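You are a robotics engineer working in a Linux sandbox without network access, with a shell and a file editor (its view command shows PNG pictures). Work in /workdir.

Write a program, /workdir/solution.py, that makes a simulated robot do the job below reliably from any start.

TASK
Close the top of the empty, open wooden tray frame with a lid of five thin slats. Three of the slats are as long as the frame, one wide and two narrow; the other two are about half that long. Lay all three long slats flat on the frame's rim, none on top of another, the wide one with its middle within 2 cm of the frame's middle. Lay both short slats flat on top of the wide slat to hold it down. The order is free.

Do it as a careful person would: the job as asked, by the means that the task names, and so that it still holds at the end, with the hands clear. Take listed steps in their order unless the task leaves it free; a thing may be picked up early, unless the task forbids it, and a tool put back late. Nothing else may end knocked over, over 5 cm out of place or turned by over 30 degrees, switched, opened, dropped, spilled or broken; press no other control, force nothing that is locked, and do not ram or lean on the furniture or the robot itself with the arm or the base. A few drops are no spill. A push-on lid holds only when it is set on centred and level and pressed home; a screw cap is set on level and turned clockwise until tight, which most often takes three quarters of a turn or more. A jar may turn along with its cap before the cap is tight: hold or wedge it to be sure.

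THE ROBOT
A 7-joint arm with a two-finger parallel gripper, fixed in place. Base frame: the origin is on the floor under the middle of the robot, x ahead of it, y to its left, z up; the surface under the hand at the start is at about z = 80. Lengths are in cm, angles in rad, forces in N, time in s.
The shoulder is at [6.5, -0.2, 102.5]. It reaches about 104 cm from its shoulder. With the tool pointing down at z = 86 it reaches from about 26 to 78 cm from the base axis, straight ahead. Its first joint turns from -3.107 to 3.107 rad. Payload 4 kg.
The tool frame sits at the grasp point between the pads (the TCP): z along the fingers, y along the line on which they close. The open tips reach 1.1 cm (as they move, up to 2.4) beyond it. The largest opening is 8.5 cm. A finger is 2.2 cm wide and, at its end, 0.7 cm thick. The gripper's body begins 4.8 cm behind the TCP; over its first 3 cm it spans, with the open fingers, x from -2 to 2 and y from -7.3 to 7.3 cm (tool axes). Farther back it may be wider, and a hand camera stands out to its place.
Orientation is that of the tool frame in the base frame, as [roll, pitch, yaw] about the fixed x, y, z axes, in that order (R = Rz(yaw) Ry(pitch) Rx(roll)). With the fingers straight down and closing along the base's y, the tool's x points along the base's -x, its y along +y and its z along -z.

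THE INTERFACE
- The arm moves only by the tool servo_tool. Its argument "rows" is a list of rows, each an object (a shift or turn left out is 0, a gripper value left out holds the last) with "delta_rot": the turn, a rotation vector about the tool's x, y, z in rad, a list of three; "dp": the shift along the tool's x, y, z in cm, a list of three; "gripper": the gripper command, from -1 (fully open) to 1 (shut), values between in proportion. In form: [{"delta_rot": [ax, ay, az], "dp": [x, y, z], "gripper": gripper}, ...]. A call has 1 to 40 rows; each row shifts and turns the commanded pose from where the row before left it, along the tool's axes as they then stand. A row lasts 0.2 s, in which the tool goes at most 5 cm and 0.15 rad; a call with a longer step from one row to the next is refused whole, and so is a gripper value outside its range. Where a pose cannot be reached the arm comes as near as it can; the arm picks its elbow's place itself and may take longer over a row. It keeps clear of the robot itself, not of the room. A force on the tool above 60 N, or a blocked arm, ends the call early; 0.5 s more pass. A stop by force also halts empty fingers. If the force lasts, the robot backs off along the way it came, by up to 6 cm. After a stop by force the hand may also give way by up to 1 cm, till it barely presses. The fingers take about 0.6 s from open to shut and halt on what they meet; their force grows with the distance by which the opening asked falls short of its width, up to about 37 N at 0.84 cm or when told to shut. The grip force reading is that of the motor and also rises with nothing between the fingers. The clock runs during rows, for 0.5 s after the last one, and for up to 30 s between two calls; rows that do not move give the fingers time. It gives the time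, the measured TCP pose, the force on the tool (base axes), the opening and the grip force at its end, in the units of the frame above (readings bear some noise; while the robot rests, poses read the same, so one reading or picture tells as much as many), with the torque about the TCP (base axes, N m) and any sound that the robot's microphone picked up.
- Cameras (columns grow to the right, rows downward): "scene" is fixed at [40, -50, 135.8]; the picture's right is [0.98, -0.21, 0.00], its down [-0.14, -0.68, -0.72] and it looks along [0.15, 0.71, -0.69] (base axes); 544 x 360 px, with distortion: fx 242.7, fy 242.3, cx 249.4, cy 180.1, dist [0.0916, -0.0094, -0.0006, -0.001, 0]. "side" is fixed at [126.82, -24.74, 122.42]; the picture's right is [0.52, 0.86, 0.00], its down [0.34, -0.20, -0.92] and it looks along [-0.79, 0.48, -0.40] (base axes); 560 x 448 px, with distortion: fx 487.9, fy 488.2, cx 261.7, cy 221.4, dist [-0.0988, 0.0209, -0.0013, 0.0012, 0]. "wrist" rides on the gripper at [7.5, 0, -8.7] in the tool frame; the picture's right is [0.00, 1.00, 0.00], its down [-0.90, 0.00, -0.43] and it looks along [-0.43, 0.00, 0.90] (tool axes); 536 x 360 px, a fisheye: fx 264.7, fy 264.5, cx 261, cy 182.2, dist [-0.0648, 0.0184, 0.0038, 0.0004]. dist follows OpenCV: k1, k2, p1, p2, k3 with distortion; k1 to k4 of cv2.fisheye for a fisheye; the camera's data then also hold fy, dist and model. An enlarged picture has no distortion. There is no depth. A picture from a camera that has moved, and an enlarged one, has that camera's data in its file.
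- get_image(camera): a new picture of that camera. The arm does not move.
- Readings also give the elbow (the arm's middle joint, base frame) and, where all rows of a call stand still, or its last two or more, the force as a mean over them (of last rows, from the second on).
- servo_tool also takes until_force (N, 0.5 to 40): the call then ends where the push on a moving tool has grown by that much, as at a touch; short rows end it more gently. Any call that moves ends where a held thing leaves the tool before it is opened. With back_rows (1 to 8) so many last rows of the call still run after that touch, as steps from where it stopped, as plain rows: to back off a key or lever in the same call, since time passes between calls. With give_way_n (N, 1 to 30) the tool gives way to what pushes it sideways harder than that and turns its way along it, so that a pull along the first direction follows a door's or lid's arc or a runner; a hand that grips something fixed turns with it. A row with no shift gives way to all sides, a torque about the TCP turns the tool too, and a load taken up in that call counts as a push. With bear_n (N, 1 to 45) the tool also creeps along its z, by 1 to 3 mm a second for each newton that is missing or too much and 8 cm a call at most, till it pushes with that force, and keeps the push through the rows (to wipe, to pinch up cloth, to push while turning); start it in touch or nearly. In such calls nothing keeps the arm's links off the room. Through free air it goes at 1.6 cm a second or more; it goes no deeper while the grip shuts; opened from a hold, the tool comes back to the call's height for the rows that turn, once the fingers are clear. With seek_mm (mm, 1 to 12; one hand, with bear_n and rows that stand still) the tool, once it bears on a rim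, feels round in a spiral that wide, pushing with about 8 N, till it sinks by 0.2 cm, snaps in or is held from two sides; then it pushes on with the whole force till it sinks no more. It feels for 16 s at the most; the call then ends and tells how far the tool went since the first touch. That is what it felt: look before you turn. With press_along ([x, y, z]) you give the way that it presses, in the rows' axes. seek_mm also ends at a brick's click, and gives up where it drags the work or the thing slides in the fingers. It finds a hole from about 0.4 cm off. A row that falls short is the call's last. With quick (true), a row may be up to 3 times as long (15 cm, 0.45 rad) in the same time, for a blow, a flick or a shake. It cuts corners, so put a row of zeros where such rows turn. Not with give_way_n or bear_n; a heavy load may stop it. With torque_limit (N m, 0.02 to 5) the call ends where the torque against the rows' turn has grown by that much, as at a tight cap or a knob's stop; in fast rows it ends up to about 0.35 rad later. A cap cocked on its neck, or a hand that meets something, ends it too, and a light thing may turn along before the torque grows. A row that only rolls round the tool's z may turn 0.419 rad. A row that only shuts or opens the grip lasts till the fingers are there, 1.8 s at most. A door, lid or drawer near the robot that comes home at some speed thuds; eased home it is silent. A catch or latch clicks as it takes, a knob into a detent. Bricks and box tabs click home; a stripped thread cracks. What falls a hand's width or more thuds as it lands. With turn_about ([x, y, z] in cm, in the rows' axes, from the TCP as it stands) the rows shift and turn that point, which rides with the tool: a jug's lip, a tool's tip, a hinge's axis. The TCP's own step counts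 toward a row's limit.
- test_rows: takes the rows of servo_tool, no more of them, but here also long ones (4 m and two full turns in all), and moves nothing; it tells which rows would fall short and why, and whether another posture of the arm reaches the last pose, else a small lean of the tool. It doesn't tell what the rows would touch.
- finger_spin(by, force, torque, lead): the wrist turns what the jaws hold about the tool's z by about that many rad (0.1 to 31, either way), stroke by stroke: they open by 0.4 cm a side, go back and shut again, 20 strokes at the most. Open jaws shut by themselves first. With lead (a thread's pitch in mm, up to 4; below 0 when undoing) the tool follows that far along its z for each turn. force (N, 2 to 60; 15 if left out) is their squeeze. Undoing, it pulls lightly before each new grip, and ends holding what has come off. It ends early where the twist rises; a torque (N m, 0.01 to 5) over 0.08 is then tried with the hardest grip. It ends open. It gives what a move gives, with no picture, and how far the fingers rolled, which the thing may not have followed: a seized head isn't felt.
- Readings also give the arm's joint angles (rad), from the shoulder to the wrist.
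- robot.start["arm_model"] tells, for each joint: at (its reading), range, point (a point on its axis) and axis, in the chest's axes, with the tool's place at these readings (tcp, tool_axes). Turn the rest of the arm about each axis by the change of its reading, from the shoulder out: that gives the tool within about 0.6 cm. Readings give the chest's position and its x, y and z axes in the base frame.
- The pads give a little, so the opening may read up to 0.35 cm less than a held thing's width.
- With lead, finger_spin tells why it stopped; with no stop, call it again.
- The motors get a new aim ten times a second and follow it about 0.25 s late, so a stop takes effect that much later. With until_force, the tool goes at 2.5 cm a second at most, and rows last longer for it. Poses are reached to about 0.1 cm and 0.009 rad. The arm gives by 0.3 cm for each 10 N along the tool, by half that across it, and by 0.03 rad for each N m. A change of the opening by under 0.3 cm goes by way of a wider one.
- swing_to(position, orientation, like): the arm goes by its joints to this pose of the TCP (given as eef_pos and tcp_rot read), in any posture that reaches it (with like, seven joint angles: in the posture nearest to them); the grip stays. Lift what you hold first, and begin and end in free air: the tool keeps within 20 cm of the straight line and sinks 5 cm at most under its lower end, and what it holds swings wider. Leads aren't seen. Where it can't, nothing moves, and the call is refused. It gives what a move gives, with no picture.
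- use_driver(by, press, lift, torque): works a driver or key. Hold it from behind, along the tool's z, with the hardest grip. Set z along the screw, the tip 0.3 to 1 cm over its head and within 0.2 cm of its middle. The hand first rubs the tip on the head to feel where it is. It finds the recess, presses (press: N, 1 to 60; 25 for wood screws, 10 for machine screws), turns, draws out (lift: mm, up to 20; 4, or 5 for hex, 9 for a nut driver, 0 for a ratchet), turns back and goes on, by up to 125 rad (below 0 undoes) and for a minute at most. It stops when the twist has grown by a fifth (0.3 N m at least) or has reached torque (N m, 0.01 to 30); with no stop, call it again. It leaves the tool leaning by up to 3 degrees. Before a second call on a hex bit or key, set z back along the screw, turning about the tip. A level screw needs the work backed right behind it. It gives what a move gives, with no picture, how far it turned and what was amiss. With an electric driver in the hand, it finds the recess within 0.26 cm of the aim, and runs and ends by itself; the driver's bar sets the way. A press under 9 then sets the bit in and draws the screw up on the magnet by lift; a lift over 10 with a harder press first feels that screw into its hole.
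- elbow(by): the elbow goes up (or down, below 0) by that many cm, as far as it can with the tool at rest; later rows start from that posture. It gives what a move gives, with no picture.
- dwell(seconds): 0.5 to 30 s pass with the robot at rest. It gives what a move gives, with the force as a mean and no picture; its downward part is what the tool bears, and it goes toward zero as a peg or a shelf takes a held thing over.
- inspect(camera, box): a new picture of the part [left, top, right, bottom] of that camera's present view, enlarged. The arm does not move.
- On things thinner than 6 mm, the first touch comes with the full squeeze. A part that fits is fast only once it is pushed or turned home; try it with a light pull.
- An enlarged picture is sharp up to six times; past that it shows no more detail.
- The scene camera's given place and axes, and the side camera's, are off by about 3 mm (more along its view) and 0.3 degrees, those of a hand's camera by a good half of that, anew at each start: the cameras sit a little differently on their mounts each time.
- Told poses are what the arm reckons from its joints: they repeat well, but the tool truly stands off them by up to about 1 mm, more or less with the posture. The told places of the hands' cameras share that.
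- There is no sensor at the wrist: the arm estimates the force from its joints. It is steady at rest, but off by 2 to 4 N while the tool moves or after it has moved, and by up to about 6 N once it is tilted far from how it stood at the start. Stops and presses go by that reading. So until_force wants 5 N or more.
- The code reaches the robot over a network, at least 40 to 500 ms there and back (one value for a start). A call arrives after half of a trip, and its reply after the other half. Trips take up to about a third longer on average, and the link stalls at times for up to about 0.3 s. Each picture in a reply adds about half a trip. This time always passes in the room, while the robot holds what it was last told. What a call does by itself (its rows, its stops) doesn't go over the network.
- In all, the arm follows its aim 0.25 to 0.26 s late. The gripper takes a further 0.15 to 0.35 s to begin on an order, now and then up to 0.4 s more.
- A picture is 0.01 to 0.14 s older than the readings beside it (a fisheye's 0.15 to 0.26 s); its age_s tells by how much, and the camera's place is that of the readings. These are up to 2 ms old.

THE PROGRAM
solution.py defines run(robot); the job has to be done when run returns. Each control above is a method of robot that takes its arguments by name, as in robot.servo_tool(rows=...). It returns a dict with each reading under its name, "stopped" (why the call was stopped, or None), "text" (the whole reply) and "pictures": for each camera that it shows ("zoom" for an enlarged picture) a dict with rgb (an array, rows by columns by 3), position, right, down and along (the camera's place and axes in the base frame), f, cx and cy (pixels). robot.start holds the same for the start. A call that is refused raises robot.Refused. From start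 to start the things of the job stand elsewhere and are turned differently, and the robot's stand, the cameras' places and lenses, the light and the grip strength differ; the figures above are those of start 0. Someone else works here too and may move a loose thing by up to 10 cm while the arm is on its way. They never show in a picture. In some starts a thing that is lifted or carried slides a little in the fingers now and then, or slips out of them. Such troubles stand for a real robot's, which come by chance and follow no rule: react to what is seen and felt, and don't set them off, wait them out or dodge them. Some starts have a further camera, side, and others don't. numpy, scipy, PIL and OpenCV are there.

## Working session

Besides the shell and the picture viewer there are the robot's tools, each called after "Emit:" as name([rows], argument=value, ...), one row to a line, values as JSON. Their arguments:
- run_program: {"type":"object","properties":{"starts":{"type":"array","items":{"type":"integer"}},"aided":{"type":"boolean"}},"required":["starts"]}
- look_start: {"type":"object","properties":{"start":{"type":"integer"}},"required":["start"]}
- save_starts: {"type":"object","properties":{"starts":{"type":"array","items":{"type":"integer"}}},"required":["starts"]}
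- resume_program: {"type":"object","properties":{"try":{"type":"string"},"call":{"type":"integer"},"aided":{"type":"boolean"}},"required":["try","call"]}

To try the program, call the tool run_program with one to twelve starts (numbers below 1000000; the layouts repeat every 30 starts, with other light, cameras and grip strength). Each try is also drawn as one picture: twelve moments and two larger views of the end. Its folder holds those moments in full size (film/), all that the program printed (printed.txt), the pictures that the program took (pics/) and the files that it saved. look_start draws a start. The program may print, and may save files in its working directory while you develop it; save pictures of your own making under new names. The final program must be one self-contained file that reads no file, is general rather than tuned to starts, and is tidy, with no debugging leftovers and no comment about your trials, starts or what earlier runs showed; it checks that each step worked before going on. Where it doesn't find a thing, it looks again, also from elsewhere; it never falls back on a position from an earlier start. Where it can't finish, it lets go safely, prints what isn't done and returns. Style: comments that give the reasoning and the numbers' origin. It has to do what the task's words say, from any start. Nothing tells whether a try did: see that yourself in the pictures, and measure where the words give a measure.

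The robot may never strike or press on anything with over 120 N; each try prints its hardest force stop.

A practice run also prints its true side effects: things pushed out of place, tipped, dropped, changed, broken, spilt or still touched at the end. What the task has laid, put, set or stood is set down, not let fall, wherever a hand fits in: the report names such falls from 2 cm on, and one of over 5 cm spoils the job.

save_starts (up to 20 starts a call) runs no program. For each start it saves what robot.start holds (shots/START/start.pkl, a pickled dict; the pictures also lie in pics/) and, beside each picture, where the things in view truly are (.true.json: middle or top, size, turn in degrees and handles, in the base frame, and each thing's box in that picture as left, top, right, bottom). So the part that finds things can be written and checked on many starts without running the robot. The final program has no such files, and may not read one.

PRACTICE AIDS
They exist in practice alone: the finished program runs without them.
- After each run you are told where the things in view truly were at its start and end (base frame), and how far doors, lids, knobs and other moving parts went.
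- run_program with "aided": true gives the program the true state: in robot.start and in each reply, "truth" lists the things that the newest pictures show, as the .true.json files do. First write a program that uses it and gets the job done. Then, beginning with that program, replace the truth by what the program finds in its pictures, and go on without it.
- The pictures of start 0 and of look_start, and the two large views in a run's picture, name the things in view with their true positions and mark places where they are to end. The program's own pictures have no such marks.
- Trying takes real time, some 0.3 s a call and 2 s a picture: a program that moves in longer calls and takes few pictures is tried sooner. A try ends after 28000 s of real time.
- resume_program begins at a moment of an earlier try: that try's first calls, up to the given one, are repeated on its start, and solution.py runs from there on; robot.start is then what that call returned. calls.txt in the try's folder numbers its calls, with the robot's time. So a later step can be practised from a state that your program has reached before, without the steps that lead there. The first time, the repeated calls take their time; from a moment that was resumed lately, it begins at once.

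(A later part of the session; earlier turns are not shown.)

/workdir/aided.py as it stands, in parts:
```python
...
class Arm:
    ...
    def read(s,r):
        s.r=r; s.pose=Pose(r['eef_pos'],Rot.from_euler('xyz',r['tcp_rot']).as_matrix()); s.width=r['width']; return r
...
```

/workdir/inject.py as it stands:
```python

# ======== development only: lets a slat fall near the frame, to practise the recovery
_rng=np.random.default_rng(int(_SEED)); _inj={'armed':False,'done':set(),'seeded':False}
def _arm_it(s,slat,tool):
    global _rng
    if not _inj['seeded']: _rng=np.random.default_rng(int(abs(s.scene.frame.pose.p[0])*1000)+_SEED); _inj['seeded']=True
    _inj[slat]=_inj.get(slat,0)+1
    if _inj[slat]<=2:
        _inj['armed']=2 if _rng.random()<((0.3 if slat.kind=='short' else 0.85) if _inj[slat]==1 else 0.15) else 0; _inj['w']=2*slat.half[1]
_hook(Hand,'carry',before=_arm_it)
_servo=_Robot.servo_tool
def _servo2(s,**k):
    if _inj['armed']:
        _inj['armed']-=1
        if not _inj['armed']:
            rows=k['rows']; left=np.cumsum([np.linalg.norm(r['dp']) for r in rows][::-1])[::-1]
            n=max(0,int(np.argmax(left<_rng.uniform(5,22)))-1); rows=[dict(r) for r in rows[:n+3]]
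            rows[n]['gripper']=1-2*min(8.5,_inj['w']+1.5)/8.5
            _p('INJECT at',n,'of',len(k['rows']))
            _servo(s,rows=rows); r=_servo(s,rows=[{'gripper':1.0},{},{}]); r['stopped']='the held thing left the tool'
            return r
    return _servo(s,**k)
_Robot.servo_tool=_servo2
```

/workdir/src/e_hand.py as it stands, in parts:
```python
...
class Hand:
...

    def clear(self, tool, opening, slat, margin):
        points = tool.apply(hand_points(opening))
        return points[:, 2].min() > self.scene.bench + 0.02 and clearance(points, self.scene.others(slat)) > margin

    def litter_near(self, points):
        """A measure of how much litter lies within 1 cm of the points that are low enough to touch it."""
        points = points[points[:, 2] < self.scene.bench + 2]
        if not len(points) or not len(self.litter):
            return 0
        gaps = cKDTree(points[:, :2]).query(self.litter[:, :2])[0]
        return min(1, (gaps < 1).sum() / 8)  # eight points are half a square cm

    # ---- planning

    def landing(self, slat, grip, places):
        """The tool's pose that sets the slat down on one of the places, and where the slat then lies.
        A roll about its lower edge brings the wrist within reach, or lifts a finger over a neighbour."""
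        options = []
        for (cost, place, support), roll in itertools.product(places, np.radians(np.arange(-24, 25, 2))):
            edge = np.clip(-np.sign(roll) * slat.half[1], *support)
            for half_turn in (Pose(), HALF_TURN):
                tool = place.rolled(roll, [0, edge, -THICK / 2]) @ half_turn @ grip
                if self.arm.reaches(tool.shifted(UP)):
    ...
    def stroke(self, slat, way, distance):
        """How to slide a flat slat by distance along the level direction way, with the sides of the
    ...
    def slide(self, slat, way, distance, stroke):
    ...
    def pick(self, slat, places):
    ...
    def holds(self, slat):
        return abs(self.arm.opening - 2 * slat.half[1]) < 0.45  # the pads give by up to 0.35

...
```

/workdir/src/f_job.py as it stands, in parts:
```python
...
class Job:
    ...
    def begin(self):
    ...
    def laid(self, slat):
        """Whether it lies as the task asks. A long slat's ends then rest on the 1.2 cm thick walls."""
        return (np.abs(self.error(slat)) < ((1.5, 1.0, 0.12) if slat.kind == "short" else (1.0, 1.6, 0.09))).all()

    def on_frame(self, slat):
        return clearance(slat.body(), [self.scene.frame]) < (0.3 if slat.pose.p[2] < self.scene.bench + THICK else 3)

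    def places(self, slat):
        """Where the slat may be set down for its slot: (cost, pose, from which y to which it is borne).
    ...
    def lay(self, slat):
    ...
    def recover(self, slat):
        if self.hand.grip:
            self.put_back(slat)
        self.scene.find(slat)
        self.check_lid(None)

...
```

```bash
cd /workdir && sed -n 790,1121p solution.py
```

```text
    def stroke(self, slat, way, distance):
        """How to slide a flat slat by distance along the level direction way, with the sides of the
        fingers: (the tool's first and last pose, the opening), or None. Two fingers keep it straight."""
        along, across = np.abs(way @ slat.pose.R)[:2]
        depth, openings = (slat.half[1], (7.5, 4.0)) if across > along else (slat.half[0], (2.0, 0.0))
        outward = slat.pose.p - self.arm.shoulder
        hands = [(opening, np.sign(way @ outward) * way) for opening in openings]
        # Far out, only a shut hand that leans straight away from the robot gets behind the slat.
        for (opening, lean), tilt in itertools.product([*hands, (0.0, outward)], np.radians(np.arange(0, 61, 5))):
            axes = turn(bearing(lean) * UP) @ DOWN @ turn(tilt * Y)
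            # The outline of a fingertip, with its lowest point 0.3 above the slat's underside,
            # tells where it meets the slat.
            tip = np.array(list(itertools.product(np.linspace(-1.1, 1.1, 12), (-0.7, 0.7),
                                                  tip_reach(opening) - np.linspace(0, 2, 21)))) @ axes.T
            height = 0.3 - THICK / 2 - tip[:, 2].min()
            tip = tip[tip[:, 2] + height < THICK / 2] * [1, 1, 0]
            lead = tip[tip @ way > (tip @ way).max() - 0.01].mean(0)
            touch = Pose(slat.pose.p - depth * way - lead + height * UP, axes)
            # A slat that lies askew comes nearer to one of the fingers.
            first = touch.shifted(-(0.8 + (opening / 2 + 1.5) * min(along, across)) * way)
            last = touch.shifted(distance * way)
            tools = [Pose(p, axes) for p in np.linspace(first.p, last.p, 6)]
            if all(self.arm.reaches(tool.shifted(UP)) and self.clear(tool, opening, slat, 0.15) for tool in tools):
                return first, last, opening
        return None

    # ---- acting

    def slide(self, slat, way, distance, stroke):
        arm, (first, last, opening) = self.arm, stroke
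        self.scene.travel(first.shifted(2 * UP), opening)
        if not arm.feel(first, 0.4):
            raise Setback("the fingers met something on their way down")
        arm.move(last, step=0.3, touch=10)
        slat.pose = slat.pose.shifted(max(0, distance - (last.p - arm.pose.p) @ way) * way)
        arm.move(arm.aim.shifted(-0.5 * way))

    def free(self, slat, places):
        """Slides a slat that can't be taken where it lies to the nearest place where it can, keeping off
        the litter and, as the bench's edges aren't known, toward the other things."""
        others = self.scene.others(slat)
        middle = np.mean([thing.pose.p for thing in others], axis=0)
        options = []
        for way, distance in itertools.product((X, -X, Y, -Y), range(3, 20, 2)):
            way = slat.pose.R @ way
            swept = np.vstack([slat.body() + way * gone for gone in range(2, distance + 1)])
            if clearance(swept, others) > 0.5:
                cost = distance + 0.7 * np.linalg.norm(slat.pose.p + distance * way - middle)
                options.append((cost + 15 * self.litter_near(swept), way, distance))
        for _, way, distance in sorted(options, key=lambda option: option[0]):
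            stroke = self.stroke(slat, way, distance)
            # A slide may end 1 cm short.
            if stroke and self.grasp(slat, slat.pose.shifted((distance - 1) * way), places):
                return self.slide(slat, way, distance, stroke)
        raise Stuck(f"a {slat.kind} slat lies where the hand can't take it")

    def pick(self, slat, places):
        arm, scene, doubted = self.arm, self.scene, np.zeros(3)
        for _ in range(6):
            view = scene.find(slat)
            scene.update_near(slat, view)
            self.litter = view.litter(np.array([*slat.pose.p[:2], scene.bench + 0.2]), [slat, *scene.others(slat)])
            grasp = self.grasp(slat, slat.pose, places)
            if not grasp:
                if slat.pose.p[2] > scene.bench + THICK:
                    raise Stuck(f"a {slat.kind} slat has fallen where the hand can't take it")
                self.free(slat, places)
                continue
            tool, grip, opening = grasp
            scene.travel(tool.shifted(4 * UP), opening)
            # The slat may have been moved while the hand came down, so it gets a last look from close by.
            shift = scene.confirm(slat, scene.snap())
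            if shift or np.linalg.norm(slat.pose.p - doubted) < 0.5:
                break
            doubted = slat.pose.p
        else:
            raise Setback("the slat was not where it had been seen")
        tool = (shift or Pose()) @ tool
        arm.move(tool.shifted(1.6 * UP), step=1.2)
        if not arm.feel(tool, 0.45):
            raise Setback("the fingers met something on their way down")
        arm.grip(0)
        if not self.holds(slat):
            arm.grip(opening)
            raise Setback("the fingers missed the slat")
        # Where the hand stopped short, it holds the slat that much higher up.
        self.grip = grip.shifted([0, 0, arm.pose.p[2] - tool.p[2]])

    def holds(self, slat):
        return abs(self.arm.opening - 2 * slat.half[1]) < 0.45  # the pads give by up to 0.35

    def bring(self, slat, *goals, step=3.0):
        """Moves the held slat."""
        try:
            self.arm.move(*goals, step=step, rest=1)
        finally:
            self.track(slat)

    def track(self, slat):
        """Keeps the held slat's pose, or guesses where it lies if it has slipped out."""
        slat.pose = self.arm.pose @ self.grip.inverse()
        if self.arm.lost or not self.holds(slat):
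            slat.pose, self.grip = resting(slat, self.scene.others(slat), self.scene.bench).pose, None
            if self.arm.opening > 1:
                self.arm.grip(min(OPEN, self.arm.opening + RELEASE))
            raise Setback("the slat slipped out of the fingers")

    def carry(self, slat, tool):
        """Carries the slat to above the tool's pose: low over the open bench, and 3 cm above everything
        else, as a slight turn in the fingers (10 degrees) lets the end of a long slat sag by 2 cm."""
        arm, others = self.arm, self.scene.others(slat)

        def body(pose):
            return slat.at(pose @ self.grip.inverse()).body()

        def raised(pose):
            return arm.drawn_in(pose.shifted(max(2, self.scene.top(slat) + 3 - body(pose)[:, 2].min()) * UP))

        lifted, above = arm.drawn_in(arm.aim.shifted(4 * UP)), raised(tool)
        # The climb is spread over as much of the way as the things in between allow.
        for share in (0.6, 0.4, 0.2, 0):
            climbed = raised(arm.join((1 - share) * arm.split(lifted) + share * arm.split(above)).shifted(-9 * UP))
            if all(clearance(body(pose), others) > 2.5 for pose in arm.path(lifted, [climbed], 1.5)):
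                break
        self.bring(slat, lifted, step=1.2)
        self.bring(slat, climbed, above)

    def set_down(self, slat, tool, place):
        """Lowers the slat till it is borne, and lets go. It may have slid down in the fingers by 1 cm."""
        self.bring(slat, tool.shifted(1.8 * UP), step=1.2)
        self.arm.feel(tool.shifted(-0.5 * UP), 1.5)
        self.track(slat)
        self.arm.grip(2 * slat.half[1] + RELEASE)
        slat.pose, self.grip = place, None


# ---------------------------------------------------------------- the job

class Slat(Thing):
    """A slat with its slot (x, y in the frame's axes, y away from the robot)."""

    def __init__(self, thing, slot):
        super().__init__(thing.kind, thing.pose)
        self.slot, self.home, self.nudges = slot, thing.pose, 0


class Job:
    """The long slats are 15.2 cm wide together, on a frame of 15, which leaves no room for a finger
    between them. So each is set down beside its slot and then slid up to its neighbour, from the far
    side to the near one. The short slats go end to end along the wide one."""

    def __init__(self, robot):
        self.arm = Arm(robot)
        self.scene = Scene(robot, self.arm)
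        self.hand = Hand(self.arm, self.scene)
        self.current = None  # the slat that is being worked on

    def begin(self):
        scene = self.scene
        for _ in range(3):
            scene.frame, scene.slats = None, []
            scene.frame, *scene.slats = scene.survey(["frame", "wide", "narrow", "narrow", "short", "short"])
            if scene.calibrate():
                break
        else:
            raise Stuck("the frame is not seen well enough")
        frame = scene.frame
        if frame.pose.R[:, 1] @ (frame.pose.p - self.arm.shoulder) < 0:
            frame.pose = frame.pose @ HALF_TURN
        wide, narrow, short = ([s for s in scene.slats if s.kind == kind] for kind in ("wide", "narrow", "short"))
        # The nearer narrow slat goes first: it allows the handier grip, which the far slot needs, and
        # makes room to slide the other. Each short slat goes to the end that is nearer to it.
        narrow.sort(key=lambda slat: self.arm.split(slat.pose)[0])
        short.sort(key=lambda slat: slat.pose.p @ frame.pose.R[:, 0])
        # The narrow slots are 0.1 cm too tight, so that the slats end up touching.
        scene.slats = [Slat(narrow[0], (0, 5.2)), Slat(wide[0], (0, 0)), Slat(narrow[1], (0, -5.2)),
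                       Slat(short[0], (-6.7, 0)), Slat(short[1], (6.7, 0))]

    def slot_pose(self, slat):
        frame, (x, y) = self.scene.frame, slat.slot
        if slat.kind != "short":
            return frame.pose @ Pose([x, y, frame.half[2] + THICK / 2])
        wide = frame.pose.inverse().apply(self.scene.slats[1].pose.p)
        return frame.pose @ Pose([x, np.clip(wide[1], -2, 2), frame.half[2] + 1.5 * THICK])

    def error(self, slat):
        """How far a slat is off its slot: along, across and in angle; endless unless it is flat at its height."""
        off = self.slot_pose(slat).inverse() @ slat.pose
        if abs(off.p[2]) > 0.3 or off.slope > 0.03:
            return np.full(3, np.inf)
        return np.array([*off.p[:2], wrap(2 * bearing(off.R[:, 0])) / 2])

    def laid(self, slat):
        """Whether it lies as the task asks. A long slat's ends then rest on the 1.2 cm thick walls."""
        return (np.abs(self.error(slat)) < ((1.5, 1.0, 0.12) if slat.kind == "short" else (1.0, 1.6, 0.09))).all()

    def on_frame(self, slat):
        return clearance(slat.body(), [self.scene.frame]) < (0.3 if slat.pose.p[2] < self.scene.bench + THICK else 3)

    def places(self, slat):
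        """Where the slat may be set down for its slot: (cost, pose, from which y to which it is borne).
        Its middle stays 0.9 cm inside the frame's edge."""
        slot, y, side = self.slot_pose(slat), slat.slot[1], self.scene.frame.half[1]
        if slat.kind == "short":
            return [(0, slot, (-np.inf, np.inf))]
        shifts = [gap if y > 0 else -gap for gap in (0, 0.7, 1.35, 1.9, 2.4, 3.0)]
        return [(0.3 * abs(shift), slot @ Pose([0, shift, 0]), (-side - y - shift, side - y - shift))
                for shift in shifts if abs(y + shift) < side - 0.9]

    def follow_frame(self, view, but):
        """Whether the view shows that the frame, with what is laid on it, has been moved."""
        laid = [slat for slat in self.scene.slats if slat is not but and self.laid(slat)]
        return self.scene.follow([self.scene.frame, *laid], view)

    def check_lid(self, newest):
        """Looks where the slats on the frame are, the newest first."""
        scene = self.scene
        view = scene.look_at(scene.frame.pose.shifted(3 * UP))
        self.follow_frame(view, newest)
        far, wide, near = scene.slats[:3]
        for slat in sorted(scene.slats, key=lambda slat: (slat is not newest, slat is wide)):
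            # Between its neighbours the wide slat shows no edges, and has no room to move either.
            flanked = slat is wide and all(abs(self.error(other)[1]) < 0.6 for other in (far, near))
            if not self.on_frame(slat) or (flanked and self.laid(wide)):
                continue
            if (slat is newest or not scene.unmoved(slat, view)) and not scene.locate(slat, view, 12, 0.4):
                scene.find(slat)

    def lay(self, slat):
        hand, scene = self.hand, self.scene
        hand.pick(slat, self.places(slat))
        if not self.on_frame(slat):
            slat.home = slat.pose
        for _ in range(3):
            landing = hand.landing(slat, hand.grip, self.places(slat))
            if not landing:
                raise Setback("the slot can't be reached with this grip")
            hand.carry(slat, landing[0])
            # The frame may have been moved while the slat was on its way.
            if not self.follow_frame(scene.snap(held=slat), slat):
                hand.set_down(slat, *landing)
                return self.check_lid(slat)
        raise Setback("the frame was not where it had been seen")

    def put_back(self, slat):
        """Takes a slat back to where it lay on the bench."""
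        hand, home = self.hand, [(0, slat.home, (-np.inf, np.inf))]
        if not hand.grip:
            hand.pick(slat, home)
        landing = hand.landing(slat, hand.grip, home)
        if not landing:
            raise Stuck(f"there is no room to put a {slat.kind} slat back")
        hand.carry(slat, landing[0])
        hand.set_down(slat, *landing)

    def nudge(self, slat):
        """Slides a long slat that lies on the rim into its slot. Returns whether there was that to do."""
        along, across, angle = self.error(slat)
        if slat.kind == "short" or slat.nudges >= 3 or abs(along) > 1.3 or abs(across) > 4 or abs(angle) > 0.2:
            return False
        axes = self.scene.frame.pose.R
        wanted = [(-np.sign(along) * axes[:, 0], abs(along))] if abs(along) > 0.7 else []
        if abs(across) > 0.45 or abs(angle) > 0.035:
            wanted.append((-np.sign(across) * axes[:, 1], abs(across)))
        for way, distance in wanted:
            stroke = self.hand.stroke(slat, way, distance)
            if stroke:
                slat.nudges += 1
                self.hand.slide(slat, way, distance, stroke)
                self.check_lid(slat)
                return True
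        return False

    def step(self):
        """Does the next thing that the lid lacks. Returns False once it lacks nothing."""
        slats = self.scene.slats
        for index, slat in enumerate(slats):
            self.current = slat
            if self.nudge(slat):
                return True
            if not self.laid(slat):
                strays = [later for later in slats[index + 1:] if self.on_frame(later) and not self.laid(later)]
                if strays:
                    self.current = max(strays, key=lambda stray: stray.pose.p[2])
                    self.put_back(self.current)
                    self.check_lid(None)
                else:
                    slat.nudges = 0
                    self.lay(slat)
                return True
        return False

    def recover(self, slat):
        if self.hand.grip:
            self.put_back(slat)
        self.scene.find(slat)
        self.check_lid(None)

    def run(self):
        self.begin()
        trouble = False
        for _ in range(30):  # five slats and two slides take seven steps
            try:
                if trouble:
                    trouble = False
                    self.recover(self.current)
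                elif not self.step():
                    return
            except Setback as setback:
                print(f"Setback with a {self.current.kind} slat: {setback}")
                trouble = True
        raise Stuck("too many setbacks")

    def let_go(self):
        """Sets down what the hand still holds, right where it is, and takes the hand clear."""
        arm = self.arm
        if self.hand.grip:
            arm.feel(arm.aim.shifted((self.scene.bench + 1.7 - arm.aim.p[2]) * UP), 0.5)
            arm.grip(min(OPEN, arm.opening + 2 * RELEASE))
        self.scene.rise()


def run(robot):
    job = Job(robot)
    try:
        job.run()
        print("The lid is laid.")
    except (Stuck, Setback, robot.Refused) as reason:
        left = [slat.kind for slat in job.scene.slats if not isinstance(slat, Slat) or not job.laid(slat)]
        print(f"Not finished, as {reason}. Slats not laid: {', '.join(left) or 'all'}.")
        with contextlib.suppress(Setback, robot.Refused):
            job.let_go()
```

```bash
cd /workdir && python - <<'EOF'
import re
p='src/e_hand.py'
s=open(p).read()
def rep(a,b):
    global s
    assert s.count(a)==1,(a,s.count(a))
    s=s.replace(a,b)
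rep('''    def clear(self, tool, opening, slat, margin):
''','''    def clear(self, tool, opening, slat, margin):
        """Whether the hand stays above the bench and margin away from everything but the slat."""
''')
rep('''    # ---- planning
''','''    # ---- planning
    # Costs only rank the choices: 1 is about 10 degrees of roll, 15 of tilt or 4 cm off the slat's middle.
''')
rep('''    def slide(self, slat, way, distance, stroke):
''','''    def slide(self, slat, way, distance, stroke):
        """Makes the stroke. A slat slides at under 1 N, so a push of 10 N means that it is blocked."""
''')
rep('''    def pick(self, slat, places):
''','''    def pick(self, slat, places):
        """Finds the slat and grips it such that it can be set down on one of the places."""
''')
rep('''            # The slat may have been moved while the hand came down, so it gets a last look from close by.
''','''            # The slat may have been moved while the hand came down, so it gets a last look from close by.
            # If that look is unclear, finding the slat at the same place a second time will do.
''')
rep('''    def holds(self, slat):
''','''    def holds(self, slat):
''')
open(p,'w').write(s)
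p='src/f_job.py'
s=open(p).read()
rep('''    def begin(self):
''','''    def begin(self):
        """Finds everything and gives each slat its slot, in the order of laying."""
''')
rep('''    def on_frame(self, slat):
''','''    def on_frame(self, slat):
        """Whether it lies on the frame or the lid, or touches the frame from the bench."""
''')
rep('''    def lay(self, slat):
''','''    def lay(self, slat):
        """Takes the slat to its slot, or as near to it as the fingers fit, and looks how it lies."""
''')
rep('''    def recover(self, slat):
''','''    def recover(self, slat):
        """After a setback: empties the hand and looks afresh at the slat and the lid."""
''')
rep('''            if not self.laid(slat):
                strays''','''            if not self.laid(slat):
                # A later slat that has fallen on the frame is in the way, and goes first.
                strays''')
open(p,'w').write(s)
EOF
sh build.sh final && python -c "import ast;ast.parse(open('solution.py').read())" && awk 'length>120' solution.py; cat build.sh; cat score.py | head -60
```

```text
1131 final.py
cd /workdir
cat src/*.py > final.py
if [ "$1" = final ]; then cp final.py solution.py
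elif [ "$1" = inject ]; then (cat final.py wrap.py; echo "_SEED=$2"; cat inject.py) > solution.py
else cat final.py wrap.py > solution.py; fi
python3 -m py_compile solution.py && wc -l final.py
# judge runs from the logged truth (aided runs) and summarise traces
import sys,glob,pickle,re,numpy as np
for d in sorted(glob.glob(f'runs/{sys.argv[1]}_*'),key=lambda s:int(s.split('start')[1])):
    tr=open(d+'/trace.txt').read().split('\n')
    c=lambda k:sum(k in l for l in tr)
    mins=lambda k:min([(float(m.group(1)),float(m.group(2))) for l in tr if k in l for m in [re.search(r'(?:q|best) (-?[\d.]+)/(-?[\d.]+)',l)] if m] or [(0,0)])
    print(d[5:],'lay',c('LAY'),'slide',c('SLIDE'),'rec',c('RECOVER'),'BAD',c('BAD'),'confF',c('CONFIRM False'),'locF',len([l for l in tr if 'LOCATE' in l and 'False' in l]),'follow',c('FOLLOW True')-2,'surveys',c('survey'),
      'minq loc',mins('LOCATE'),'conf',mins('CONFIRM'),'foll',mins('FOLLOW'),'surv',mins('SURVEY'))
```

Emit:
run_program(starts=[120,121,122,123,124,125,126,127,128,129], aided=false)

```text
start 120: the program ran to its end; ended at 264 s after 134 calls; force stops 0; side effects: none; picture: runs/017_start120/film.png
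truly, at the start (base frame, cm): long slat middle [85.6, 19.9, 80.6], turned -110.0 degrees; tray frame middle [50.2, 36.1, 82.3], turned 135.0 degrees; long slat middle [68.9, -4.7, 80.6], turned 58.0 degrees; wide slat middle [9.2, 45.1, 80.6], turned 135.0 degrees; short slat middle [54.4, 4.2, 80.6], turned 140.0 degrees; short slat middle [38.9, 24.7, 80.6], turned 175.0 degrees; dry leaf middle [79.2, 28.3, 80.2], turned 66.0 degrees; dry leaf middle [58.4, 48.3, 80.3], turned 78.0 degrees
truly, at the end (base frame, cm): long slat middle [46.6, 32.3, 85.2], turned 135.0 degrees; tray frame middle [50.2, 36.1, 82.3], turned 135.0 degrees; long slat middle [53.9, 40.0, 85.2], turned -45.0 degrees; wide slat middle [50.3, 36.1, 85.2], turned -45.0 degrees; short slat middle [55.1, 31.3, 86.4], turned 135.0 degrees; short slat middle [45.5, 41.0, 86.4], turned -45.0 degrees; dry leaf middle [58.4, 48.3, 80.3], turned 78.0 degrees; dry leaf middle [56.5, 55.4, 80.5], turned -16.0 degrees; dry leaf middle [42.3, 59.3, 80.5], turned 71.0 degrees; dry leaf middle [79.2, 28.3, 80.2], turned 66.0 degrees; dry leaf middle [69.4, 59.0, 80.4], turned -178.0 degrees; dry leaf middle [81.4, 44.3, 80.5], turned 106.0 degrees; dry leaf middle [55.2, 66.9, 80.2], turned 36.0 degrees; dry leaf middle [71.3, 61.3, 80.7], turned -78.0 degrees; dry leaf middle [66.6, 69.8, 80.3], turned 164.0 degrees; dry leaf middle [74.3, 65.9, 80.4], turned 82.0 degrees
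Setback with a narrow slat: the slat slipped out of the fingers
Setback with a wide slat: the slat slipped out of the fingers
The lid is laid.

start 121: the program ran to its end; ended at 260 s after 106 calls; force stops 0; side effects: none; picture: runs/017_start121/film.png
truly, at the start (base frame, cm): long slat middle [68.5, 11.5, 80.6], turned -76.0 degrees; tray frame middle [41.4, 39.2, 82.3], turned -41.0 degrees; long slat middle [51.0, 4.2, 80.6], turned 141.0 degrees; wide slat middle [19.7, 59.4, 80.6], turned 135.0 degrees; short slat middle [30.2, 22.6, 80.6], turned 76.0 degrees; short slat middle [19.0, 32.7, 80.6], turned 159.0 degrees; dry leaf middle [35.2, 59.3, 80.5], turned 71.0 degrees; dry leaf middle [49.4, 55.4, 80.5], turned -16.0 degrees
truly, at the end (base frame, cm): long slat middle [38.0, 35.3, 85.2], turned -41.0 degrees; tray frame middle [41.4, 39.2, 82.3], turned -41.0 degrees; long slat middle [45.0, 43.3, 85.2], turned 139.0 degrees; wide slat middle [41.5, 39.3, 85.2], turned -41.0 degrees; short slat middle [46.4, 34.9, 86.4], turned -41.0 degrees; short slat middle [36.4, 43.7, 86.4], turned -41.0 degrees; dry leaf middle [51.4, 48.3, 80.3], turned 78.0 degrees; dry leaf middle [49.4, 55.4, 80.5], turned -16.0 degrees; dry leaf middle [35.2, 59.3, 80.5], turned 71.0 degrees; dry leaf middle [62.3, 59.0, 80.4], turned -178.0 degrees; dry leaf middle [48.1, 66.9, 80.2], turned 36.0 degrees; dry leaf middle [64.2, 61.3, 80.7], turned -78.0 degrees; dry leaf middle [72.1, 28.3, 80.2], turned 66.0 degrees; dry leaf middle [74.3, 44.3, 80.5], turned 106.0 degrees; dry leaf middle [59.6, 69.8, 80.3], turned 164.0 degrees; dry leaf middle [67.2, 65.9, 80.4], turned 82.0 degrees
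The lid is laid.

start 122: the program ran to its end; ended at 212 s after 106 calls; force stops 0; side effects: none; picture: runs/017_start122/film.png
truly, at the start (base frame, cm): long slat middle [70.9, 11.7, 80.6], turned 161.0 degrees; tray frame middle [33.4, 28.1, 82.3], turned -43.0 degrees; long slat middle [59.0, 26.2, 80.6], turned 46.0 degrees; wide slat middle [11.7, 53.6, 80.6], turned 135.0 degrees; short slat middle [42.6, 5.3, 80.6], turned -73.0 degrees; short slat middle [11.1, 35.3, 80.6], turned 79.0 degrees; dry leaf middle [35.2, 59.3, 80.5], turned 71.0 degrees; dry leaf middle [51.4, 48.3, 80.3], turned 78.0 degrees; dry leaf middle [49.4, 55.4, 80.5], turned -16.0 degrees
truly, at the end (base frame, cm): long slat middle [29.9, 24.2, 85.2], turned 138.0 degrees; tray frame middle [33.4, 28.1, 82.3], turned -43.0 degrees; long slat middle [37.1, 32.0, 85.2], turned -42.0 degrees; wide slat middle [33.7, 27.9, 85.2], turned -42.0 degrees; short slat middle [38.5, 23.6, 86.4], turned -42.0 degrees; short slat middle [28.6, 32.7, 86.4], turned 138.0 degrees; dry leaf middle [51.4, 48.3, 80.3], turned 78.0 degrees; dry leaf middle [49.4, 55.4, 80.5], turned -16.0 degrees; dry leaf middle [35.2, 59.3, 80.5], turned 71.0 degrees; dry leaf middle [72.1, 28.3, 80.2], turned 66.0 degrees
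The lid is laid.

start 123: the program ran to its end; ended at 240 s after 106 calls; force stops 0; side effects: none; picture: runs/017_start123/film.png
truly, at the start (base frame, cm): long slat middle [82.0, 7.8, 80.6], turned -138.0 degrees; tray frame middle [49.5, 33.9, 82.3], turned -35.0 degrees; long slat middle [53.0, -7.1, 80.6], turned 154.0 degrees; wide slat middle [0.1, 44.8, 80.6], turned 135.0 degrees; short slat middle [39.7, 11.0, 80.6], turned -30.0 degrees; short slat middle [25.4, 31.7, 80.6], turned 86.0 degrees; dry leaf middle [54.9, 44.7, 80.3], turned 78.0 degrees; dry leaf middle [75.6, 24.7, 80.2], turned 66.0 degrees; dry leaf middle [53.0, 51.9, 80.5], turned -16.0 degrees
truly, at the end (base frame, cm): long slat middle [46.5, 29.8, 85.2], turned 145.0 degrees; tray frame middle [49.5, 33.9, 82.3], turned -35.0 degrees; long slat middle [52.5, 38.6, 85.2], turned 145.0 degrees; wide slat middle [49.4, 34.3, 85.2], turned -35.0 degrees; short slat middle [55.0, 30.3, 86.4], turned -35.0 degrees; short slat middle [44.0, 38.0, 86.4], turned -35.0 degrees; dry leaf middle [54.9, 44.7, 80.3], turned 78.0 degrees; dry leaf middle [53.0, 51.9, 80.5], turned -16.0 degrees; dry leaf middle [38.8, 55.7, 80.5], turned 71.0 degrees; dry leaf middle [75.6, 24.7, 80.2], turned 66.0 degrees; dry leaf middle [43.3, 58.7, 80.2], turned 70.0 degrees; dry leaf middle [65.9, 55.4, 80.4], turned -178.0 degrees; dry leaf middle [77.8, 40.8, 80.5], turned 106.0 degrees; dry leaf middle [67.8, 57.8, 80.7], turned -78.0 degrees; dry leaf middle [51.7, 63.4, 80.2], turned 36.0 degrees; dry leaf middle [63.1, 66.2, 80.3], turned 164.0 degrees
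The lid is laid.

start 124: the program ran to its end; ended at 215 s after 113 calls; force stops 0; side effects: none; picture: runs/017_start124/film.png
truly, at the start (base frame, cm): long slat middle [78.1, 13.6, 80.6], turned 76.0 degrees; tray frame middle [59.1, 40.7, 82.3], turned 133.0 degrees; long slat middle [53.5, 23.1, 80.6], turned -49.0 degrees; wide slat middle [27.2, 50.7, 80.6], turned 135.0 degrees; short slat middle [47.2, 14.7, 80.6], turned -15.0 degrees; short slat middle [32.7, 31.3, 80.6], turned 31.0 degrees
truly, at the end (base frame, cm): long slat middle [55.2, 37.2, 85.2], turned -47.0 degrees; tray frame middle [59.1, 40.7, 82.3], turned 133.0 degrees; long slat middle [63.1, 44.3, 85.2], turned -47.0 degrees; wide slat middle [59.1, 40.8, 85.2], turned -47.0 degrees; short slat middle [63.6, 35.8, 86.4], turned -47.0 degrees; short slat middle [54.4, 45.8, 86.4], turned 132.0 degrees; dry leaf middle [62.0, 51.8, 80.3], turned 78.0 degrees; dry leaf middle [60.1, 58.9, 80.5], turned -16.0 degrees; dry leaf middle [82.7, 31.8, 80.2], turned 66.0 degrees; dry leaf middle [72.9, 62.5, 80.4], turned -178.0 degrees; dry leaf middle [84.9, 47.8, 80.5], turned 106.0 degrees; dry leaf middle [45.9, 62.8, 80.5], turned 71.0 degrees; dry leaf middle [50.4, 65.7, 80.2], turned 70.0 degrees; dry leaf middle [74.8, 64.9, 80.7], turned -78.0 degrees; dry leaf middle [58.7, 70.5, 80.2], turned 36.0 degrees; dry leaf middle [85.3, 63.3, 80.4], turned -55.0 degrees
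The lid is laid.

start 125: the program ran to its end; ended at 239 s after 127 calls; force stops 0; side effects: none; picture: runs/017_start125/film.png
truly, at the start (base frame, cm): long slat middle [74.4, -18.9, 80.6], turned 31.0 degrees; tray frame middle [61.0, 20.0, 82.3], turned 90.0 degrees; long slat middle [46.1, -9.8, 80.6], turned -121.0 degrees; wide slat middle [55.7, 51.9, 80.6], turned 90.0 degrees; short slat middle [41.3, 19.3, 80.6], turned -31.0 degrees; short slat middle [43.8, 36.1, 80.6], turned -77.0 degrees; dry leaf middle [76.0, -6.0, 80.2], turned 21.0 degrees; dry leaf middle [75.4, 22.8, 80.3], turned 33.0 degrees; dry leaf middle [88.8, 3.8, 80.5], turned 61.0 degrees; dry leaf middle [79.1, 29.2, 80.5], turned -61.0 degrees
truly, at the end (base frame, cm): long slat middle [55.8, 20.3, 85.2], turned 90.0 degrees; tray frame middle [61.0, 20.0, 82.3], turned 90.0 degrees; long slat middle [66.4, 20.1, 85.2], turned -90.0 degrees; wide slat middle [61.1, 20.3, 85.2], turned 90.0 degrees; short slat middle [61.1, 13.4, 86.4], turned 90.0 degrees; short slat middle [61.1, 26.9, 86.4], turned -90.0 degrees; dry leaf middle [75.4, 22.8, 80.3], turned 33.0 degrees; dry leaf middle [79.1, 29.2, 80.5], turned -61.0 degrees; dry leaf middle [71.8, 42.0, 80.5], turned 26.0 degrees; dry leaf middle [77.1, 40.9, 80.2], turned 25.0 degrees; dry leaf middle [90.8, 22.7, 80.4], turned 137.0 degrees; dry leaf middle [86.3, 38.3, 80.2], turned -9.0 degrees; dry leaf middle [76.0, -6.0, 80.2], turned 21.0 degrees; dry leaf middle [93.8, 23.0, 80.7], turned -123.0 degrees; dry leaf middle [88.8, 3.8, 80.5], turned 61.0 degrees; dry leaf middle [96.4, 32.2, 80.3], turned 119.0 degrees
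Setback with a short slat: the slat slipped out of the fingers
The lid is laid.

start 126: the program ran to its end; ended at 222 s after 106 calls; force stops 0; side effects: none; picture: runs/017_start126/film.png
truly, at the start (base frame, cm): long slat middle [75.9, 8.5, 80.6], turned 137.0 degrees; tray frame middle [53.7, 32.5, 82.3], turned 135.0 degrees; long slat middle [52.4, 6.4, 80.6], turned -136.0 degrees; wide slat middle [30.5, 48.2, 80.6], turned 135.0 degrees; short slat middle [46.6, 17.0, 80.6], turned 59.0 degrees; short slat middle [28.7, 33.7, 80.6], turned 22.0 degrees; pencil middle [16.3, 72.8, 80.4], turned 138.0 degrees; dry leaf middle [45.9, 55.7, 80.5], turned 71.0 degrees
truly, at the end (base frame, cm): long slat middle [50.1, 28.7, 85.2], turned 135.0 degrees; tray frame middle [53.7, 32.5, 82.3], turned 135.0 degrees; long slat middle [57.7, 36.2, 85.2], turned 135.0 degrees; wide slat middle [53.8, 32.5, 85.2], turned -45.0 degrees; short slat middle [58.5, 27.6, 86.4], turned -45.0 degrees; short slat middle [49.0, 37.2, 86.4], turned -45.0 degrees; dry leaf middle [62.0, 44.7, 80.3], turned 78.0 degrees; dry leaf middle [60.1, 51.9, 80.5], turned -16.0 degrees; dry leaf middle [45.9, 55.7, 80.5], turned 71.0 degrees; dry leaf middle [82.7, 24.7, 80.2], turned 66.0 degrees; dry leaf middle [72.9, 55.4, 80.4], turned -178.0 degrees; dry leaf middle [84.9, 40.8, 80.5], turned 106.0 degrees; dry leaf middle [58.7, 63.4, 80.2], turned 36.0 degrees; dry leaf middle [74.8, 57.8, 80.7], turned -78.0 degrees; dry leaf middle [70.2, 66.2, 80.3], turned 164.0 degrees; dry leaf middle [77.8, 62.4, 80.4], turned 82.0 degrees
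The lid is laid.

start 127: the program ran to its end; ended at 31 s after 9 calls; force stops 0; side effects: none; picture: runs/017_start127/film.png
truly, at the start (base frame, cm): long slat middle [77.6, 14.8, 80.6], turned -126.0 degrees; tray frame middle [50.2, 36.1, 82.3], turned 135.0 degrees; long slat middle [62.2, 2.4, 80.6], turned 138.0 degrees; wide slat middle [14.4, 63.9, 80.6], turned 135.0 degrees; short slat middle [51.5, -0.2, 80.6], turned 135.0 degrees; short slat middle [16.9, 38.7, 80.6], turned -105.0 degrees
truly, at the end (base frame, cm): long slat middle [77.6, 14.8, 80.6], turned -126.0 degrees; tray frame middle [50.2, 36.1, 82.3], turned 135.0 degrees; long slat middle [62.2, 2.4, 80.6], turned 138.0 degrees; wide slat middle [14.4, 63.9, 80.6], turned 135.0 degrees; short slat middle [51.5, -0.2, 80.6], turned 135.0 degrees; short slat middle [16.9, 38.7, 80.6], turned -105.0 degrees
Not finished, as the arm fell short of a pose. Slats not laid: wide, narrow, narrow, short, short.

start 128: the program ran to its end; ended at 245 s after 113 calls; force stops 0; side effects: none; picture: runs/017_start128/film.png
truly, at the start (base frame, cm): long slat middle [85.4, 17.4, 80.6], turned -89.0 degrees; tray frame middle [61.2, 37.8, 82.3], turned 132.0 degrees; long slat middle [68.8, 0.6, 80.6], turned 31.0 degrees; wide slat middle [24.2, 47.9, 80.6], turned 135.0 degrees; short slat middle [57.9, 11.7, 80.6], turned 154.0 degrees; short slat middle [48.5, 49.6, 80.6], turned 35.0 degrees
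truly, at the end (base frame, cm): long slat middle [57.4, 34.2, 85.2], turned 132.0 degrees; tray frame middle [61.2, 37.8, 82.3], turned 132.0 degrees; long slat middle [65.1, 41.5, 85.2], turned -48.0 degrees; wide slat middle [61.4, 37.7, 85.2], turned -48.0 degrees; short slat middle [65.7, 32.9, 86.4], turned 132.0 degrees; short slat middle [56.7, 42.8, 86.4], turned -47.0 degrees; dry leaf middle [62.0, 51.8, 80.3], turned 78.0 degrees; dry leaf middle [82.7, 31.8, 80.2], turned 66.0 degrees; dry leaf middle [60.1, 58.9, 80.5], turned -16.0 degrees; dry leaf middle [84.9, 47.8, 80.5], turned 106.0 degrees; dry leaf middle [72.9, 62.5, 80.4], turned -178.0 degrees; dry leaf middle [45.9, 62.8, 80.5], turned 71.0 degrees; dry leaf middle [74.8, 64.9, 80.7], turned -78.0 degrees; dry leaf middle [58.7, 70.5, 80.2], turned 36.0 degrees; dry leaf middle [85.3, 63.3, 80.4], turned -55.0 degrees; dry leaf middle [89.4, 59.3, 80.4], turned 160.0 degrees
The lid is laid.

start 129: the program ran to its end; ended at 234 s after 106 calls; force stops 0; side effects: none; picture: runs/017_start129/film.png
truly, at the start (base frame, cm): long slat middle [73.5, 9.9, 80.6], turned -178.0 degrees; tray frame middle [48.2, 39.7, 82.3], turned -38.0 degrees; long slat middle [49.6, 11.7, 80.6], turned -138.0 degrees; wide slat middle [25.3, 57.0, 80.6], turned 135.0 degrees; short slat middle [42.4, 18.4, 80.6], turned -135.0 degrees; short slat middle [35.0, 29.9, 80.6], turned 171.0 degrees
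truly, at the end (base frame, cm): long slat middle [45.0, 35.5, 85.2], turned 142.0 degrees; tray frame middle [48.2, 39.7, 82.3], turned -38.0 degrees; long slat middle [51.5, 43.9, 85.2], turned 142.0 degrees; wide slat middle [48.3, 39.7, 85.2], turned -38.0 degrees; short slat middle [53.5, 35.6, 86.4], turned 142.0 degrees; short slat middle [43.0, 43.9, 86.4], turned 142.0 degrees; dry leaf middle [58.4, 48.3, 80.3], turned 78.0 degrees; dry leaf middle [56.5, 55.4, 80.5], turned -16.0 degrees; dry leaf middle [42.3, 59.3, 80.5], turned 71.0 degrees; dry leaf middle [46.9, 62.2, 80.2], turned 70.0 degrees; dry leaf middle [69.4, 59.0, 80.4], turned -178.0 degrees; dry leaf middle [55.2, 66.9, 80.2], turned 36.0 degrees; dry leaf middle [71.3, 61.3, 80.7], turned -78.0 degrees; dry leaf middle [79.2, 28.3, 80.2], turned 66.0 degrees; dry leaf middle [81.4, 44.3, 80.5], turned 106.0 degrees; dry leaf middle [66.6, 69.8, 80.3], turned 164.0 degrees
The lid is laid.
```

```bash
cd /workdir && cat runs/017_start127/calls.txt | cut -c1-600; ls runs/017_start127 runs/017_start127/pics; cat runs/017_start127/printed.txt
```

```text
1 7.6 s servo_tool
2 7.7 s get_image
3 13.0 s servo_tool
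4 13.1 s get_image
5 19.2 s servo_tool
6 19.2 s get_image
7 25.5 s servo_tool
8 25.6 s get_image
9 31.0 s servo_tool
runs/017_start127:
calls.txt
film
film.png
pics
printed.txt
solution.py

runs/017_start127/pics:
000_scene.json
000_scene.png
000_side.json
000_side.png
000_wrist.json
000_wrist.png
003_wrist.json
003_wrist.png
006_wrist.json
006_wrist.png
009_wrist.json
009_wrist.png
012_wrist.json
012_wrist.png
Not finished, as the arm fell short of a pose. Slats not laid: wide, narrow, narrow, short, short.
```

View /workdir/runs/017_start127/film.png

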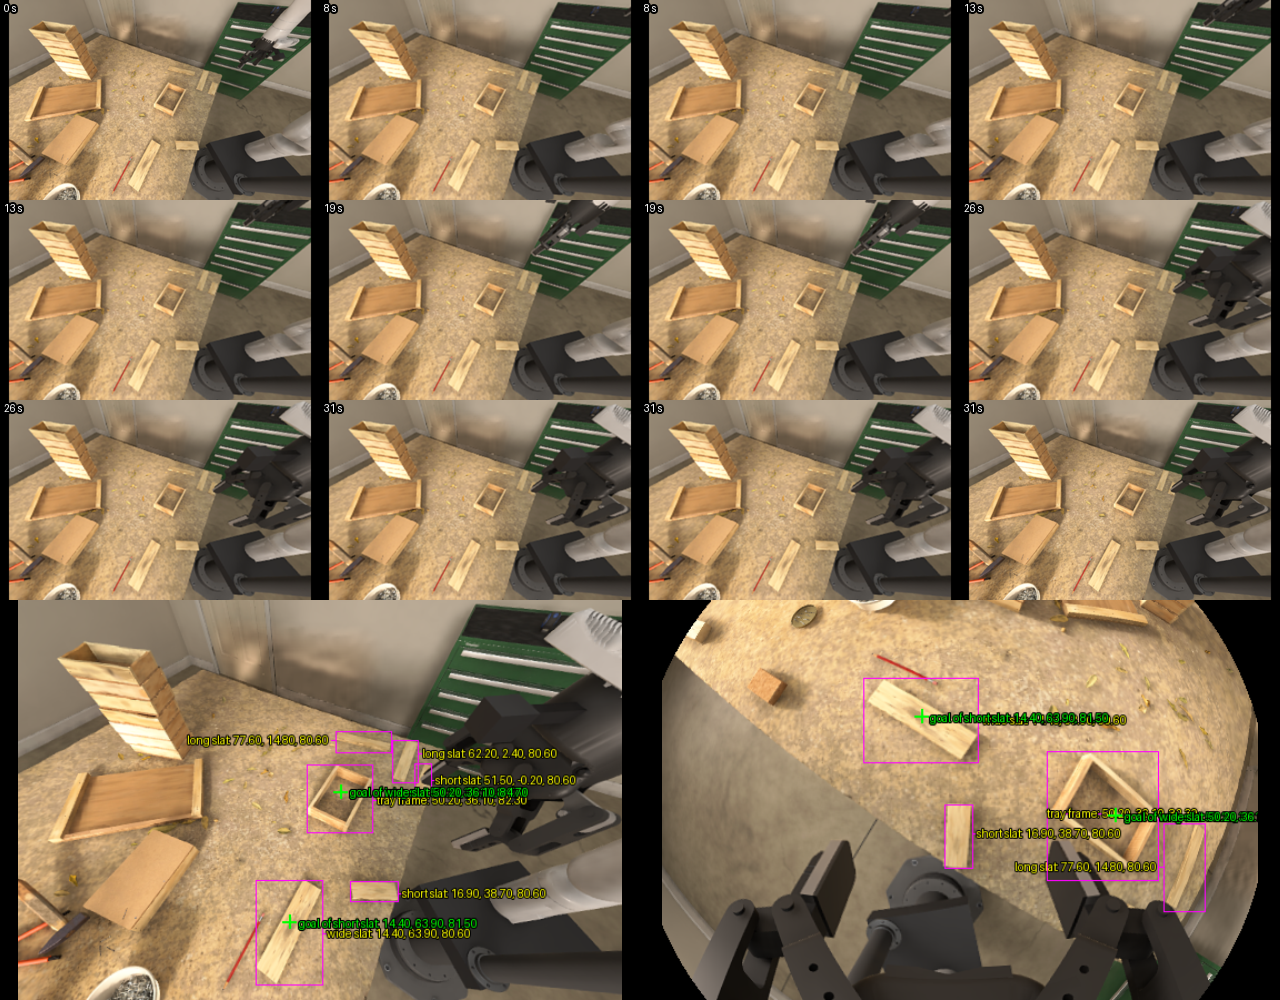

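```bash
cd /workdir && cat wrap.py && sh build.sh
```

```text
# ======== development logging (not part of the final program)
import pickle
_f=open('trace.txt','w'); _log=[]; _state={'truth':None,'t':0}
np.set_printoptions(precision=2,suppress=True,linewidth=200)
def _p(*a): print(f"{_state['t']:5.0f}",*a,file=_f,flush=True)
_NAMES={'tray frame':'frame','wide slat':'wide','long slat':'narrow','short slat':'short'}
def _err(thing):
    T=[t for t in (_state['truth'] or []) if _NAMES.get(t['name'])==thing.kind]
    if not T: return ''
    t=min(T,key=lambda t:np.linalg.norm(t['centre']-thing.pose.p))
    d=(thing.pose.p-t['centre'])@thing.pose.R
    return f"err {d} {np.degrees(wrap(2*(bearing(thing.pose.R[:,0])-np.radians(t['yaw'])))/2):.1f} tilt {np.degrees(thing.pose.slope):.0f}/{t['tilt']}"+(' BAD' if np.abs(d).max()>0.5 else '')
class _Robot:
    def __init__(s,r): s.r=r; s.start=r.start; s.Refused=r.Refused; s.n=0
    def servo_tool(s,**k):
        r=s.r.servo_tool(**k); _state['t']=r['time_s']; s.n+=1
        extra=[l[:150] for l in r['text'].split('\n') if ':' not in l or 'reach' in l or 'sound' in l or 'hear' in l]
        _p(f"    #{s.n} rows {len(k['rows'])} {k.get('until_force','')} p",np.array(r['eef_pos']),'w',r['width'],'F',r['wrist_force'],'q',np.round(r['joint angles'],1),(r['stopped'] or '')[:70],*extra)
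        return r
    def get_image(s,**k):
        r=s.r.get_image(**k); _state['truth']=r.get('truth'); s.n+=1; return r
def _hook(cls,name,after=None,before=None):
    f=getattr(cls,name)
    def g(self,*a,**k):
        if before: before(self,*a,**k)
        r=f(self,*a,**k)
        if after: after(self,r,*a,**k)
        return r
    setattr(cls,name,g)
def _snap(s,v,held=None):
    import sys
    tag=sys._getframe(2).f_code.co_name
    if tag=='look_at': tag=sys._getframe(3).f_code.co_name
    _log.append(dict(tag=tag,pic=v.picture,truth=_state['truth'] or [],p=s.arm.pose.p,R=s.arm.pose.R,width=s.arm.opening,mount=s.mount,held=held and s.slats.index(held),
        model=[(t.kind,t.pose.p,t.pose.R) for t in s.others()]))
    _p(f'  PIC {len(_log)-1} {tag}')
_hook(Scene,'snap',_snap)
_M=[]
_hook(Fit,'match',lambda s,m,*a:_M.append(m))
def _q(thing):
    ms=[m for m in _M if m.things[0].pose is thing.pose]; best=max(_M,key=lambda m:m.rank) if _M else None
    return (f"q {ms[0].mean:.2f}/{ms[0].weakest:.2f}" if ms else f"(best {best.mean:.2f}/{best.weakest:.2f})")+f" n{len(_M)}"
_clear=lambda *a,**k:_M.clear()
_hook(Scene,'survey',lambda s,r,*a:[_p('SURVEY',t.kind,t.pose.p,_q(t)) for t in r],_clear)
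_hook(Scene,'calibrate',lambda s,r:_p('CALIB',r,s.mount,s.bench,_err(s.frame)))
_hook(Scene,'locate',lambda s,r,slat,*a:_p('  LOCATE',slat.kind,r,slat.pose.p,_q(slat),_err(slat)),_clear)
_hook(Scene,'unmoved',lambda s,r,slat,*a:_p('  UNMOVED',slat.kind,r,_q(slat),_err(slat)),_clear)
_hook(Scene,'confirm',lambda s,r,slat,*a:_p('  CONFIRM',r is not None,_q(slat),_err(slat)),_clear)
_hook(Scene,'follow',lambda s,r,th,*a,**k:_p('  FOLLOW',r,len(th),f'old {_M[0].mean:.2f} new {_M[1].mean:.2f}',(_M[1].things[0].pose.p-_M[0].things[0].pose.p)[:2],_q(th[0]),_err(th[0])),_clear)
_hook(Hand,'grasp',lambda s,r,slat,*a:_p('  GRASP',r and f"tilt {np.degrees(r[1].slope):.0f} x {r[1].p[0]:.1f} roll {np.degrees((r[0]@r[1].inverse()).slope):.0f} open {r[2]:.1f} h {s.arm.heading(r[0]):.1f} stretch {s.arm.stretch(r[0]):.1f}"))
_hook(Hand,'slide',before=lambda s,slat,way,d,st:_p('SLIDE',slat.kind,way,round(d,2),st[2]))
_hook(Hand,'set_down',before=lambda s,slat,tool,place:_p(f'  SET roll {np.degrees((tool@s.grip.inverse()).slope):.0f}',tool.p))
_hook(Job,'lay',before=lambda s,slat:_p('LAY',slat.kind,slat.slot))
_hook(Job,'put_back',before=lambda s,slat:_p('PUTBACK',slat.kind))
_hook(Job,'recover',before=lambda s,slat:_p('RECOVER',slat.kind))
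_hook(Job,'check_lid',lambda s,r,n:_p('LID',*[s.error(x) for x in s.scene.slats if s.on_frame(x)]))
_run=run
def run(robot):
    try: _run(_Robot(robot))
    finally: pickle.dump(_log,open('log.pkl','wb'))
1131 final.py
```

Emit:
run_program(starts=[127], aided=true)

```text
start 127: the program ran to its end; ended at 30 s after 9 calls; force stops 0; side effects: none; picture: runs/018_start127/film.png
truly, at the start (base frame, cm): long slat middle [77.6, 14.8, 80.6], turned -126.0 degrees; tray frame middle [50.2, 36.1, 82.3], turned 135.0 degrees; long slat middle [62.2, 2.4, 80.6], turned 138.0 degrees; wide slat middle [14.4, 63.9, 80.6], turned 135.0 degrees; short slat middle [51.5, -0.2, 80.6], turned 135.0 degrees; short slat middle [16.9, 38.7, 80.6], turned -105.0 degrees
truly, at the end (base frame, cm): long slat middle [77.6, 14.8, 80.6], turned -126.0 degrees; tray frame middle [50.2, 36.1, 82.3], turned 135.0 degrees; long slat middle [62.2, 2.4, 80.6], turned 138.0 degrees; wide slat middle [14.4, 63.9, 80.6], turned 135.0 degrees; short slat middle [51.5, -0.2, 80.6], turned 135.0 degrees; short slat middle [16.9, 38.7, 80.6], turned -105.0 degrees
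Not finished, as the arm fell short of a pose. Slats not laid: wide, narrow, narrow, short, short.
```

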